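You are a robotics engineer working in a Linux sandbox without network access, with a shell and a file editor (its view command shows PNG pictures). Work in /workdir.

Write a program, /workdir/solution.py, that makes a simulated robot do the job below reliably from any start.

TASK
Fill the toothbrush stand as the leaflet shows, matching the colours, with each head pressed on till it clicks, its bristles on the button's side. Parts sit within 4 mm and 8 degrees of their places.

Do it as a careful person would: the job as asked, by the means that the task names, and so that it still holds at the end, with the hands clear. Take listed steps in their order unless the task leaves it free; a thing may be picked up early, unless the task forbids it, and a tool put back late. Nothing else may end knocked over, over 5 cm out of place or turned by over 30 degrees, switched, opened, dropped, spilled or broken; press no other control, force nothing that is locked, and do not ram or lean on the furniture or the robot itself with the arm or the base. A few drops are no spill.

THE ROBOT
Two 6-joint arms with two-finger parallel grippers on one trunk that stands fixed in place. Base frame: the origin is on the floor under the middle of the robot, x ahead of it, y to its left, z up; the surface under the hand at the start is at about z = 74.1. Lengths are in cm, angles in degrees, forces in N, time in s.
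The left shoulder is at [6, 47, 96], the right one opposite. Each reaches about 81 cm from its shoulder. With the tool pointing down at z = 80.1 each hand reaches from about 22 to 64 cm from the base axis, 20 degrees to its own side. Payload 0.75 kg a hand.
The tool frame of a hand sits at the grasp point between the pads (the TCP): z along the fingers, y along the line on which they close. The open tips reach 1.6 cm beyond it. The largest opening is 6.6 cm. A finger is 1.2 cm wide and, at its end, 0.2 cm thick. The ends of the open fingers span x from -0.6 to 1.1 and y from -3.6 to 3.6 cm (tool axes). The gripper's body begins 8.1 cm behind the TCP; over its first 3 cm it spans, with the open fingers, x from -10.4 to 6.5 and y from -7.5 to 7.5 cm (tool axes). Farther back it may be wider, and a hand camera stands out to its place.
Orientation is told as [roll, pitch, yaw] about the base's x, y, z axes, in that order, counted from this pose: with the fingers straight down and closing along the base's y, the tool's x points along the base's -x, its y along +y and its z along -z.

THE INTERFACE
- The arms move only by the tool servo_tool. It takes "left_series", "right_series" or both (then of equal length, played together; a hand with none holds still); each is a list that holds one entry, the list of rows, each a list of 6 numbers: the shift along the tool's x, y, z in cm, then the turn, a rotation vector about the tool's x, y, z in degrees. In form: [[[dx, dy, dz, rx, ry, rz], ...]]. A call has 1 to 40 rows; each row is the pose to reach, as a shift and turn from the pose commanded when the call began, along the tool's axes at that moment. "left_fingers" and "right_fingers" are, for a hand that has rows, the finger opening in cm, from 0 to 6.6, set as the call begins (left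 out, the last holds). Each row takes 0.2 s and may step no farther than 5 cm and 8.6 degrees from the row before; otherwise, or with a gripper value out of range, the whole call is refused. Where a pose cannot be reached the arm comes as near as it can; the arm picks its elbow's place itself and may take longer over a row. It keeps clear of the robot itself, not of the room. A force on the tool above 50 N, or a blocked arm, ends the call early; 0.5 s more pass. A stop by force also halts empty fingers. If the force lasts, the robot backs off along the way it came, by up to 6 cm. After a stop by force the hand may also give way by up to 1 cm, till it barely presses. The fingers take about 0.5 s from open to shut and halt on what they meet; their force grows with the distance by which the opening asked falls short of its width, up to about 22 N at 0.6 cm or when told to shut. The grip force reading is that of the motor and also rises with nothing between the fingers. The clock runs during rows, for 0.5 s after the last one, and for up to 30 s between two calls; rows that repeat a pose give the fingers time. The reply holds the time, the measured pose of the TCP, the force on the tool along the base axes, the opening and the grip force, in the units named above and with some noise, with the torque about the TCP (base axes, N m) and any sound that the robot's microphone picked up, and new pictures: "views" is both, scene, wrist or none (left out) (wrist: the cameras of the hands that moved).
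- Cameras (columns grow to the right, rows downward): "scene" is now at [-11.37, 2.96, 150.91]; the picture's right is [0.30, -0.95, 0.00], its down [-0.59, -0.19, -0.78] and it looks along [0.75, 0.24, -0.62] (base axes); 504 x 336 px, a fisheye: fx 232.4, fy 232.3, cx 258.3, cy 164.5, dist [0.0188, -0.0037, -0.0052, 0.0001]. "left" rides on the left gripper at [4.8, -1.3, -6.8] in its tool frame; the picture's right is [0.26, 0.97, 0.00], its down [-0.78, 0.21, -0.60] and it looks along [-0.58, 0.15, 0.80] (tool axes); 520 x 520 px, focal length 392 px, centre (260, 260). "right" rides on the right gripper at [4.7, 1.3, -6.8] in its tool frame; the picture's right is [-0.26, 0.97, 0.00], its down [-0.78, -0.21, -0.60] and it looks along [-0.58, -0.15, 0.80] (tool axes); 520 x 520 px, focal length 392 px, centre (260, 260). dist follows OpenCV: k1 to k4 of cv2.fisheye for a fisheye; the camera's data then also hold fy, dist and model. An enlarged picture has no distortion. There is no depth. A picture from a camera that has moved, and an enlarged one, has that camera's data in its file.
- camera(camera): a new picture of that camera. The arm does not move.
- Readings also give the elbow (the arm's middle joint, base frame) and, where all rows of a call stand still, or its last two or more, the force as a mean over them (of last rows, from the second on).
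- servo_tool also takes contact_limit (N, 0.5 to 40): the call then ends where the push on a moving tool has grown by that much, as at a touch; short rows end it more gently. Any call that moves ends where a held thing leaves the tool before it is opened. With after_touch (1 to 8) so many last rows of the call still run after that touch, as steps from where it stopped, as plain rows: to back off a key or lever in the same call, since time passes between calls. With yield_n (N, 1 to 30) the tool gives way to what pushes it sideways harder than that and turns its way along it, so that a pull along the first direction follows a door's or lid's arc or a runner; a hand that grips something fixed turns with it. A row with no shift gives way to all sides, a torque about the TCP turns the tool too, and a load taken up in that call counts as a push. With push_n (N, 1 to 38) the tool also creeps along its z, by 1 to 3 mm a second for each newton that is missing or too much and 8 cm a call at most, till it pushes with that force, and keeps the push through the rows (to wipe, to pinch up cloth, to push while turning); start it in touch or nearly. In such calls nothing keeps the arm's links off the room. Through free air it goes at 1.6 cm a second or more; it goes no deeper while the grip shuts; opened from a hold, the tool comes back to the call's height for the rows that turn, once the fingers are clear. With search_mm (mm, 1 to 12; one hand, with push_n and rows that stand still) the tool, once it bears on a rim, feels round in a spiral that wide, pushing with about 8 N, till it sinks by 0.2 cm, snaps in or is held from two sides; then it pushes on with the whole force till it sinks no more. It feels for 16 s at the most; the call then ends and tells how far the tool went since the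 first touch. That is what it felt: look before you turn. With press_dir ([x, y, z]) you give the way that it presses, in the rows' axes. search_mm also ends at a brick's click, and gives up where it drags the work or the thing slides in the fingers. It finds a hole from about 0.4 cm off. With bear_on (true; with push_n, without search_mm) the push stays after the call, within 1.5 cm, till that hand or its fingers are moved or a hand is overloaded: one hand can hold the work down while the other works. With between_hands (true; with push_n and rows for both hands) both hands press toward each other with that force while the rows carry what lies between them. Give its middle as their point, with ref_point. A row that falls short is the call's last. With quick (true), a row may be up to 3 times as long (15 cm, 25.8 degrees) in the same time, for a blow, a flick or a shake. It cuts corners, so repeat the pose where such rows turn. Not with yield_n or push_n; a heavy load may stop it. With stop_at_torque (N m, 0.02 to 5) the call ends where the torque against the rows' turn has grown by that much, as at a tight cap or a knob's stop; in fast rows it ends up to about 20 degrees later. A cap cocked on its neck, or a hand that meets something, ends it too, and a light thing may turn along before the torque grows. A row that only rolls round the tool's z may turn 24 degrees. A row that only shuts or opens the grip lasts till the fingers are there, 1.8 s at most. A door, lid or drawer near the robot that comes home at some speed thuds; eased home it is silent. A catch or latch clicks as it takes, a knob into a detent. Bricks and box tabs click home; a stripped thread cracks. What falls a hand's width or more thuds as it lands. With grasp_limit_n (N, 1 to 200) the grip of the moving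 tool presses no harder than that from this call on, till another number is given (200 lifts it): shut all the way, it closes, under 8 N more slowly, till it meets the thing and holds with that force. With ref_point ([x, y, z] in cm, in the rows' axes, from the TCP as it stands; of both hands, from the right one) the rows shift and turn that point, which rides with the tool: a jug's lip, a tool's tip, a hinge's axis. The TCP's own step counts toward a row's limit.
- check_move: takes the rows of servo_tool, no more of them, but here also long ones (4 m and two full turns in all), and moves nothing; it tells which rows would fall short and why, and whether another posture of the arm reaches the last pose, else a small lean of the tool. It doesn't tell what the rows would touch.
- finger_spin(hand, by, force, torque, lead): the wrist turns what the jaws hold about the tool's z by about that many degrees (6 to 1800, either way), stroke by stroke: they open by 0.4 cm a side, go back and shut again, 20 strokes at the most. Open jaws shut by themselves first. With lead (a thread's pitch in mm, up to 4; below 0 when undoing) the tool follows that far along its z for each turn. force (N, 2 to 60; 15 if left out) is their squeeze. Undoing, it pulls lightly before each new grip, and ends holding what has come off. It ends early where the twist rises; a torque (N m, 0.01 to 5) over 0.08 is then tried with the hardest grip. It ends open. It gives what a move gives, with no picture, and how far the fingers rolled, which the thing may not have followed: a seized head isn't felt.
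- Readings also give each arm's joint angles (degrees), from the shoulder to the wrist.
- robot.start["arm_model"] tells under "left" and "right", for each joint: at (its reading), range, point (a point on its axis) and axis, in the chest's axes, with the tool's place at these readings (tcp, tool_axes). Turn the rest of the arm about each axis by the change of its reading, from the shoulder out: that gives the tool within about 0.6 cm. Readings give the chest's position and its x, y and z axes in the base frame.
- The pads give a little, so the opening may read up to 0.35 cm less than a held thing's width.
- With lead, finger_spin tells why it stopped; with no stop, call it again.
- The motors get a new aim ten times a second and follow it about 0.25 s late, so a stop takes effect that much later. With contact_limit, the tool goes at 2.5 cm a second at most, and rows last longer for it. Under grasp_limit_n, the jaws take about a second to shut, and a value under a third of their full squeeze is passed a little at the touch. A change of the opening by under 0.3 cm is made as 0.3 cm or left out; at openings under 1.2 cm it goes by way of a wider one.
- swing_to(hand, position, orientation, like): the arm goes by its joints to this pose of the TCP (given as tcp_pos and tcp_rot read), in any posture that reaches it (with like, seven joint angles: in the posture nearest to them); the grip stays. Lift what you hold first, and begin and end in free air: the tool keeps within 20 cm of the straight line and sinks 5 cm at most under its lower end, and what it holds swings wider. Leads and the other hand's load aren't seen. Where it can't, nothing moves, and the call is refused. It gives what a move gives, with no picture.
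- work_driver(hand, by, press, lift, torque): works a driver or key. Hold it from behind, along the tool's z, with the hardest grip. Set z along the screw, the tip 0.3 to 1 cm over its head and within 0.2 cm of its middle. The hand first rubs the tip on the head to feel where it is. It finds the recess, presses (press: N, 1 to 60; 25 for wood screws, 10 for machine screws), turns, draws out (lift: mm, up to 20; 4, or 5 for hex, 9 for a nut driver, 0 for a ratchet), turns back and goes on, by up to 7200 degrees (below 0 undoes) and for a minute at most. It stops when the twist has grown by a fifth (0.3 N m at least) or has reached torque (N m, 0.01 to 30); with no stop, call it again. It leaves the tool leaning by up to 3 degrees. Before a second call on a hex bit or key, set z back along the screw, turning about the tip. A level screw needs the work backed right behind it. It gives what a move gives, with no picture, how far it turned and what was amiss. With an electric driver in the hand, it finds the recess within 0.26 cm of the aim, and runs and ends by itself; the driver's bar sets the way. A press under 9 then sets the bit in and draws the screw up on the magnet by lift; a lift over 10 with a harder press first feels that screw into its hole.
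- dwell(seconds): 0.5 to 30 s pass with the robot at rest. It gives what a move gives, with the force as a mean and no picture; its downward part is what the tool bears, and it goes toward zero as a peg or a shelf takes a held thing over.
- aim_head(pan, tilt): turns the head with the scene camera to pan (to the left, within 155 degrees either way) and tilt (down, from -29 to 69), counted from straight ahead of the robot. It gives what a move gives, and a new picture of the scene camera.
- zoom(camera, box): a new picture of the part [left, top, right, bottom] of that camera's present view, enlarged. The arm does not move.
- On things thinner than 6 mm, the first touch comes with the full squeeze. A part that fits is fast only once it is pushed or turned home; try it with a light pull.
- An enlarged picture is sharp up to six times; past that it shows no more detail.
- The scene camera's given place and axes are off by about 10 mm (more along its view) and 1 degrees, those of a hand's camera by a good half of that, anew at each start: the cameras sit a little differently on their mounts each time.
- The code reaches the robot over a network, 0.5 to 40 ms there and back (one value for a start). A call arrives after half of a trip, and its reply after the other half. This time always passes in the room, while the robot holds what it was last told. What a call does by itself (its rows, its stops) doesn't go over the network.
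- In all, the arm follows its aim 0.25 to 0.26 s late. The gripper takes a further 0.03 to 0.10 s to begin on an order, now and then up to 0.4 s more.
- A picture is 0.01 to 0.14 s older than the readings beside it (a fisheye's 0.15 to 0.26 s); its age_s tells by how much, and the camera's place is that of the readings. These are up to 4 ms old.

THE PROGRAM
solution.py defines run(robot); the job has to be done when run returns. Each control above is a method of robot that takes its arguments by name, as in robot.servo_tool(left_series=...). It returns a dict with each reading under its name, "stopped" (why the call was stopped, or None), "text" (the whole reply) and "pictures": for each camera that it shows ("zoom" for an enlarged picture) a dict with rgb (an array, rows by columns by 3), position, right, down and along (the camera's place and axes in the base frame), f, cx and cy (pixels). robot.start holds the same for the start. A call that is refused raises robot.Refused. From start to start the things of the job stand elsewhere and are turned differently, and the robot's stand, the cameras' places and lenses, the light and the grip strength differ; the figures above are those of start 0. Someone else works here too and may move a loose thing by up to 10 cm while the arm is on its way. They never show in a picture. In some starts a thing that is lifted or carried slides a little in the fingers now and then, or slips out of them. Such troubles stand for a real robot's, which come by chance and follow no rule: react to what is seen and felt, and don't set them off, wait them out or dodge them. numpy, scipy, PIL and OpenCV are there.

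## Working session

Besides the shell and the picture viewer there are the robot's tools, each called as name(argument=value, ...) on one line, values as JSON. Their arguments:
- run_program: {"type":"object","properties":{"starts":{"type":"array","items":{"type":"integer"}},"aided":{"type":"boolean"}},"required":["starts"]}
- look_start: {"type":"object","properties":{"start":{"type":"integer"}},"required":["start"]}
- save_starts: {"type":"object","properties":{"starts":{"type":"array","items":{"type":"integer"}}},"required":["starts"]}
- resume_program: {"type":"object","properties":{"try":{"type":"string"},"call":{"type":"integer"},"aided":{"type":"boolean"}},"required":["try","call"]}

Start 0 reads:
time_s: 0.0
left_tcp_pos: [35.78, 21.52, 106.22]
left_tcp_rot: [0.6, 0.7, -0.1]
left_force: [-0.2, -0.1, -0.2]
left_wrist_torque: [-0.01, -0.03, -0.01]
left_width: 6.59
left_gripper_force: 0.1
left_joint angles: [40.5, 6.9, 0.0, 80.9, 0.0, 93.1, 40.4]
left_elbow: [13.2, 40.8, 125.1]
right_tcp_pos: [34.81, -5.42, 100.86]
right_tcp_rot: [-0.8, 0.5, 0.3]
right_force: [0.0, 0.0, -0.8]
right_wrist_torque: [-0.03, -0.02, 0.02]
right_width: 6.59
right_gripper_force: 0.1
right_joint angles: [55.3, 32.3, 0.0, 52.7, 0.0, 96.1, 55.0]
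right_elbow: [18.0, -29.69, 118.19]
chest position: [0.01, -0.01, 96.0]
chest axes: [[1.0, 0.0002, 0.0], [-0.0002, 1.0, 0.0], [0.0, 0.0, 1.0]]
head pan, tilt: [17.7, 38.5]
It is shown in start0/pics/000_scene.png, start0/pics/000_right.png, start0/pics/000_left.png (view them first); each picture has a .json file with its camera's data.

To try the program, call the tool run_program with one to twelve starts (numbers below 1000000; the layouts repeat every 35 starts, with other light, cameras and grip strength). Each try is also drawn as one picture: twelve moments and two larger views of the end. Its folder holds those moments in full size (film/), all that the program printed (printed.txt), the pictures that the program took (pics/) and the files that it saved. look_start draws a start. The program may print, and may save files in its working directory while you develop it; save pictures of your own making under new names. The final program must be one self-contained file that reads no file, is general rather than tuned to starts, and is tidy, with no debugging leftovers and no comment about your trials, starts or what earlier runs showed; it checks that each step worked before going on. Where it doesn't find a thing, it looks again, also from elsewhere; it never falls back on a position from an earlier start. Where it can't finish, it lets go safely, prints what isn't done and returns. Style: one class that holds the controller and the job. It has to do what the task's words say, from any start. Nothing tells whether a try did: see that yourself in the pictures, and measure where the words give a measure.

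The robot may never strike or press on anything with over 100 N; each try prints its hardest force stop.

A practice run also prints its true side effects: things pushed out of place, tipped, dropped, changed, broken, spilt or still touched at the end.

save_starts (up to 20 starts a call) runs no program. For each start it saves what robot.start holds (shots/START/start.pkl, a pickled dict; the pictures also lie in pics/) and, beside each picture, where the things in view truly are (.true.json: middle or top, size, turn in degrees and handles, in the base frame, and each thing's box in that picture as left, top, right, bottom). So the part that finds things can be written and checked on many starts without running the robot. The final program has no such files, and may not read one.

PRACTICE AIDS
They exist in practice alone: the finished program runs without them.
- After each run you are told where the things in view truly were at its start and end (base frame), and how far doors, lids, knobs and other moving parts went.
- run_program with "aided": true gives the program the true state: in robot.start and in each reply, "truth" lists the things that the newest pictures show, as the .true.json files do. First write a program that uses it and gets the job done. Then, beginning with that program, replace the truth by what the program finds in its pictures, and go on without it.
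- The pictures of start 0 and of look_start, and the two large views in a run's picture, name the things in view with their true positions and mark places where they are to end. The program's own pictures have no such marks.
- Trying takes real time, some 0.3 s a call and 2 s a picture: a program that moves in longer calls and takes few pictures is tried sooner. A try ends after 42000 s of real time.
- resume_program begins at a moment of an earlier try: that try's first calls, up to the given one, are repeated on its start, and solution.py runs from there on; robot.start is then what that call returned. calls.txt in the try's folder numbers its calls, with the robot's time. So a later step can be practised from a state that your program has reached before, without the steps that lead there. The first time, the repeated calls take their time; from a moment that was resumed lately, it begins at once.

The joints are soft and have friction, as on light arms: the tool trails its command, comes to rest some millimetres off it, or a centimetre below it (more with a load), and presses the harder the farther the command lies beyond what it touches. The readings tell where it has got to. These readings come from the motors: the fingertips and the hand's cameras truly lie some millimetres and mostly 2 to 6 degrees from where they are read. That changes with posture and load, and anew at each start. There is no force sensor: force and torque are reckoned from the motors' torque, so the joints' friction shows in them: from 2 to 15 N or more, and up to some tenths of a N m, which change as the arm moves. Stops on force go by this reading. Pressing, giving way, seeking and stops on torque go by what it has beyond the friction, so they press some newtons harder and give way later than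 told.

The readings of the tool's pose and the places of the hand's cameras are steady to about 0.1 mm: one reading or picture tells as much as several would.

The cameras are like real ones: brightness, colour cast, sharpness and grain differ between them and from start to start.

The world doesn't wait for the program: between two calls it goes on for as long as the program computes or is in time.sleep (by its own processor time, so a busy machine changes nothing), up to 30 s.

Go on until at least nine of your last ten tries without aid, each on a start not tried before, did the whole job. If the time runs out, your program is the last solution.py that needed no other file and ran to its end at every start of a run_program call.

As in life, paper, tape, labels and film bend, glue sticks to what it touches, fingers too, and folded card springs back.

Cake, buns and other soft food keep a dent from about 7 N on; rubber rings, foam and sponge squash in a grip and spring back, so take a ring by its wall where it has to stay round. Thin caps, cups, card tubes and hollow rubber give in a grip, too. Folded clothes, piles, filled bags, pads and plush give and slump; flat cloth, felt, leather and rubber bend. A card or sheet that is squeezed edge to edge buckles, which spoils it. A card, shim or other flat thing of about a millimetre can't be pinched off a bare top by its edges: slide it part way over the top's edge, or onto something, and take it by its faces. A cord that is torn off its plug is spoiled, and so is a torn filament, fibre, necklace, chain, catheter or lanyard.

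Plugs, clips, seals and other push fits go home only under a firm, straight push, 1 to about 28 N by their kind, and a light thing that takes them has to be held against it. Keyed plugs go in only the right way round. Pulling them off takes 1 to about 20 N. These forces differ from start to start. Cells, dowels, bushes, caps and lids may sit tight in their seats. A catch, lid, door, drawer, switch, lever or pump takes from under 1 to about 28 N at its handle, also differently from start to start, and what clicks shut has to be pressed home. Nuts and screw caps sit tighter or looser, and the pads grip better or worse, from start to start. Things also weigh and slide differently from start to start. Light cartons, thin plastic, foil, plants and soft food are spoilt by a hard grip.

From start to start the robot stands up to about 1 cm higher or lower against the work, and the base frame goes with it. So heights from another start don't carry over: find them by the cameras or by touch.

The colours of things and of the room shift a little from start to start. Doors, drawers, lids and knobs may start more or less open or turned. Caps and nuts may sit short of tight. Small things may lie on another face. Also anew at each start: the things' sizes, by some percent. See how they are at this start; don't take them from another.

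```bash
cd /workdir; ls -laR . | head -50; for f in start0/pics/*.json; do echo $f; cat $f; echo; done; nproc; free -g; python3 -c "import cv2, scipy, numpy; print(cv2.__version__, scipy.__version__, numpy.__version__)"; pip list 2>/dev/null
```

```text
.:
total 16
drwxr-xr-x  4 agent agent 4096 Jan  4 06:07 .
drwxr-xr-x 22 root  root  4096 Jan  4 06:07 ..
drwxr-xr-x  2 agent agent 4096 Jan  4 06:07 pics
drwxr-xr-x  3 agent agent 4096 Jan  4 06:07 start0

./pics:
total 8
drwxr-xr-x 2 agent agent 4096 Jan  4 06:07 .
drwxr-xr-x 4 agent agent 4096 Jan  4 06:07 ..

./start0:
total 12
drwxr-xr-x 3 agent agent 4096 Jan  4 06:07 .
drwxr-xr-x 4 agent agent 4096 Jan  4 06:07 ..
drwxr-xr-x 2 agent agent 4096 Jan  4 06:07 pics

./start0/pics:
total 928
drwxr-xr-x 2 agent agent   4096 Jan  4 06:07 .
drwxr-xr-x 3 agent agent   4096 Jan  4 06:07 ..
-rw-r--r-- 1 agent agent    195 Jan  1  1970 000_left.json
-rw-r--r-- 1 agent agent 337391 Jan  1  1970 000_left.png
-rw-r--r-- 1 agent agent    194 Jan  1  1970 000_right.json
-rw-r--r-- 1 agent agent 321758 Jan  1  1970 000_right.png
-rw-r--r-- 1 agent agent    273 Jan  1  1970 000_scene.json
-rw-r--r-- 1 agent agent 264877 Jan  1  1970 000_scene.png
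start0/pics/000_left.json
{"position": [31.13, 20.16, 113.03], "right": [-0.254, 0.9671, 0.0132], "down": [0.7825, 0.1975, 0.5905], "along": [0.5685, 0.1603, -0.8069], "f": 391.5, "cx": 260.0, "cy": 260.0, "age_s": 0.043}
start0/pics/000_right.json
{"position": [30.13, -4.07, 107.76], "right": [0.2522, 0.9676, -0.016], "down": [0.7815, -0.194, 0.5931], "along": [0.5708, -0.162, -0.805], "f": 391.5, "cx": 260.0, "cy": 260.0, "age_s": 0.018}
start0/pics/000_scene.json
{"position": [-11.37, 2.96, 150.91], "right": [0.3036, -0.9528, 0.0], "down": [-0.5929, -0.1889, -0.7828], "along": [0.7458, 0.2376, -0.6223], "f": 232.4, "cx": 258.3, "cy": 164.5, "fy": 232.3, "dist": [0.0188, -0.0037, -0.0052, 0.0001], "model": "fisheye", "age_s": 0.217}
2
               total        used        free      shared  buff/cache   available
Mem:               3           0           3           0           0           3
Swap:              0           0           0
4.12.0 1.16.1 2.3.5
```

View /workdir/start0/pics/000_scene.png

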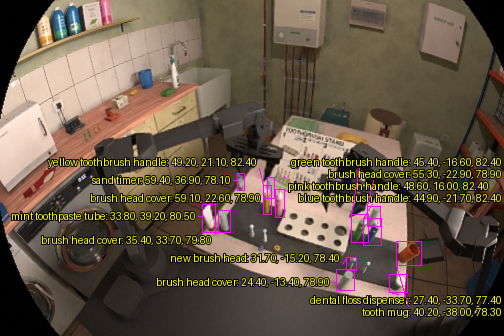

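View /workdir/start0/pics/000_right.png

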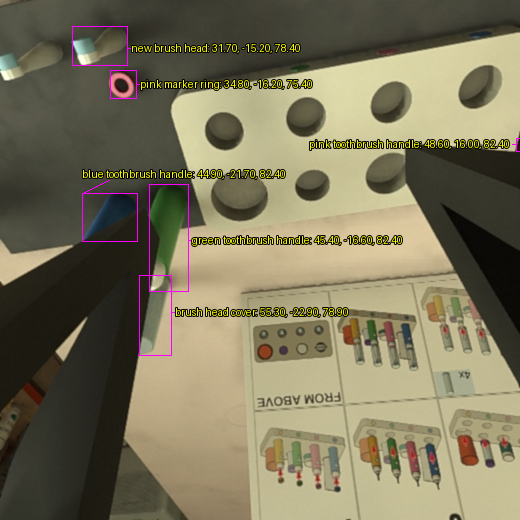

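View /workdir/start0/pics/000_left.png

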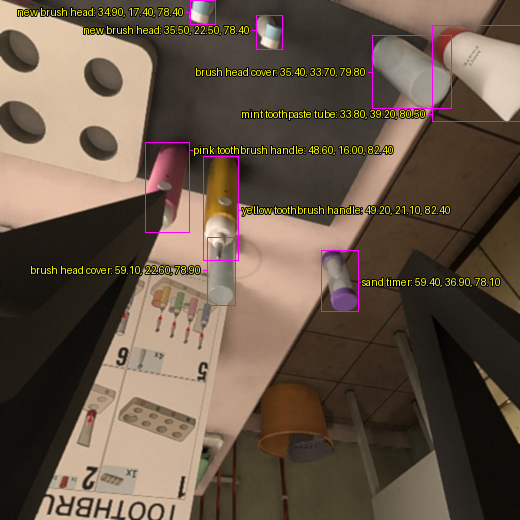

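save_starts(starts=[0,1,2,3,4,5,6,7,8,9,10,11,12,13,14,15,16,17,18,19])

```text
shots/0: start.pkl, pics/000_scene.true.json, pics/000_right.true.json, pics/000_left.true.json
shots/1: start.pkl, pics/000_scene.true.json, pics/000_right.true.json, pics/000_left.true.json
shots/2: start.pkl, pics/000_scene.true.json, pics/000_right.true.json, pics/000_left.true.json
shots/3: start.pkl, pics/000_scene.true.json, pics/000_right.true.json, pics/000_left.true.json
shots/4: start.pkl, pics/000_scene.true.json, pics/000_right.true.json, pics/000_left.true.json
shots/5: start.pkl, pics/000_scene.true.json, pics/000_right.true.json, pics/000_left.true.json
shots/6: start.pkl, pics/000_scene.true.json, pics/000_right.true.json, pics/000_left.true.json
shots/7: start.pkl, pics/000_scene.true.json, pics/000_right.true.json, pics/000_left.true.json
shots/8: start.pkl, pics/000_scene.true.json, pics/000_right.true.json, pics/000_left.true.json
shots/9: start.pkl, pics/000_scene.true.json, pics/000_right.true.json, pics/000_left.true.json
shots/10: start.pkl, pics/000_scene.true.json, pics/000_right.true.json, pics/000_left.true.json
shots/11: start.pkl, pics/000_scene.true.json, pics/000_right.true.json, pics/000_left.true.json
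shots/12: start.pkl, pics/000_scene.true.json, pics/000_right.true.json, pics/000_left.true.json
shots/13: start.pkl, pics/000_scene.true.json, pics/000_right.true.json, pics/000_left.true.json
shots/14: start.pkl, pics/000_scene.true.json, pics/000_right.true.json, pics/000_left.true.json
shots/15: start.pkl, pics/000_scene.true.json, pics/000_right.true.json, pics/000_left.true.json
shots/16: start.pkl, pics/000_scene.true.json, pics/000_right.true.json, pics/000_left.true.json
start 17: the simulator could not run this start; take another
shots/18: start.pkl, pics/000_scene.true.json, pics/000_right.true.json, pics/000_left.true.json
shots/19: start.pkl, pics/000_scene.true.json, pics/000_right.true.json, pics/000_left.true.json
```

look_start(start=1)

```text
time_s: 0.0
left_tcp_pos: [33.35, 11.39, 98.45]
left_tcp_rot: [0.8, 0.6, -0.3]
left_force: [-0.5, -0.7, 1.4]
left_wrist_torque: [0.01, 0.01, -0.02]
left_width: 6.6
left_gripper_force: 0.1
left_joint angles: [52.5, 19.2, 0.0, 78.4, 0.0, 83.5, 52.2]
left_elbow: [15.51, 34.72, 122.39]
right_tcp_pos: [31.48, -15.98, 108.56]
right_tcp_rot: [-0.6, 0.6, 0.2]
right_force: [0.0, -0.2, 0.0]
right_wrist_torque: [0.01, -0.01, 0.01]
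right_width: 6.6
right_gripper_force: 0.1
right_joint angles: [50.5, 9.2, 0.0, 73.3, 0.1, 98.3, 50.3]
right_elbow: [12.79, -38.69, 124.72]
chest position: [0.0, 0.01, 96.01]
chest axes: [[1.0, -0.0005, 0.0], [0.0005, 1.0, 0.0], [0.0, 0.0, 1.0]]
head pan, tilt: [-13.6, 50.7]
pictures: runs/002_start1/pics/000_scene.png, runs/002_start1/pics/000_right.png, runs/002_start1/pics/000_left.png
```

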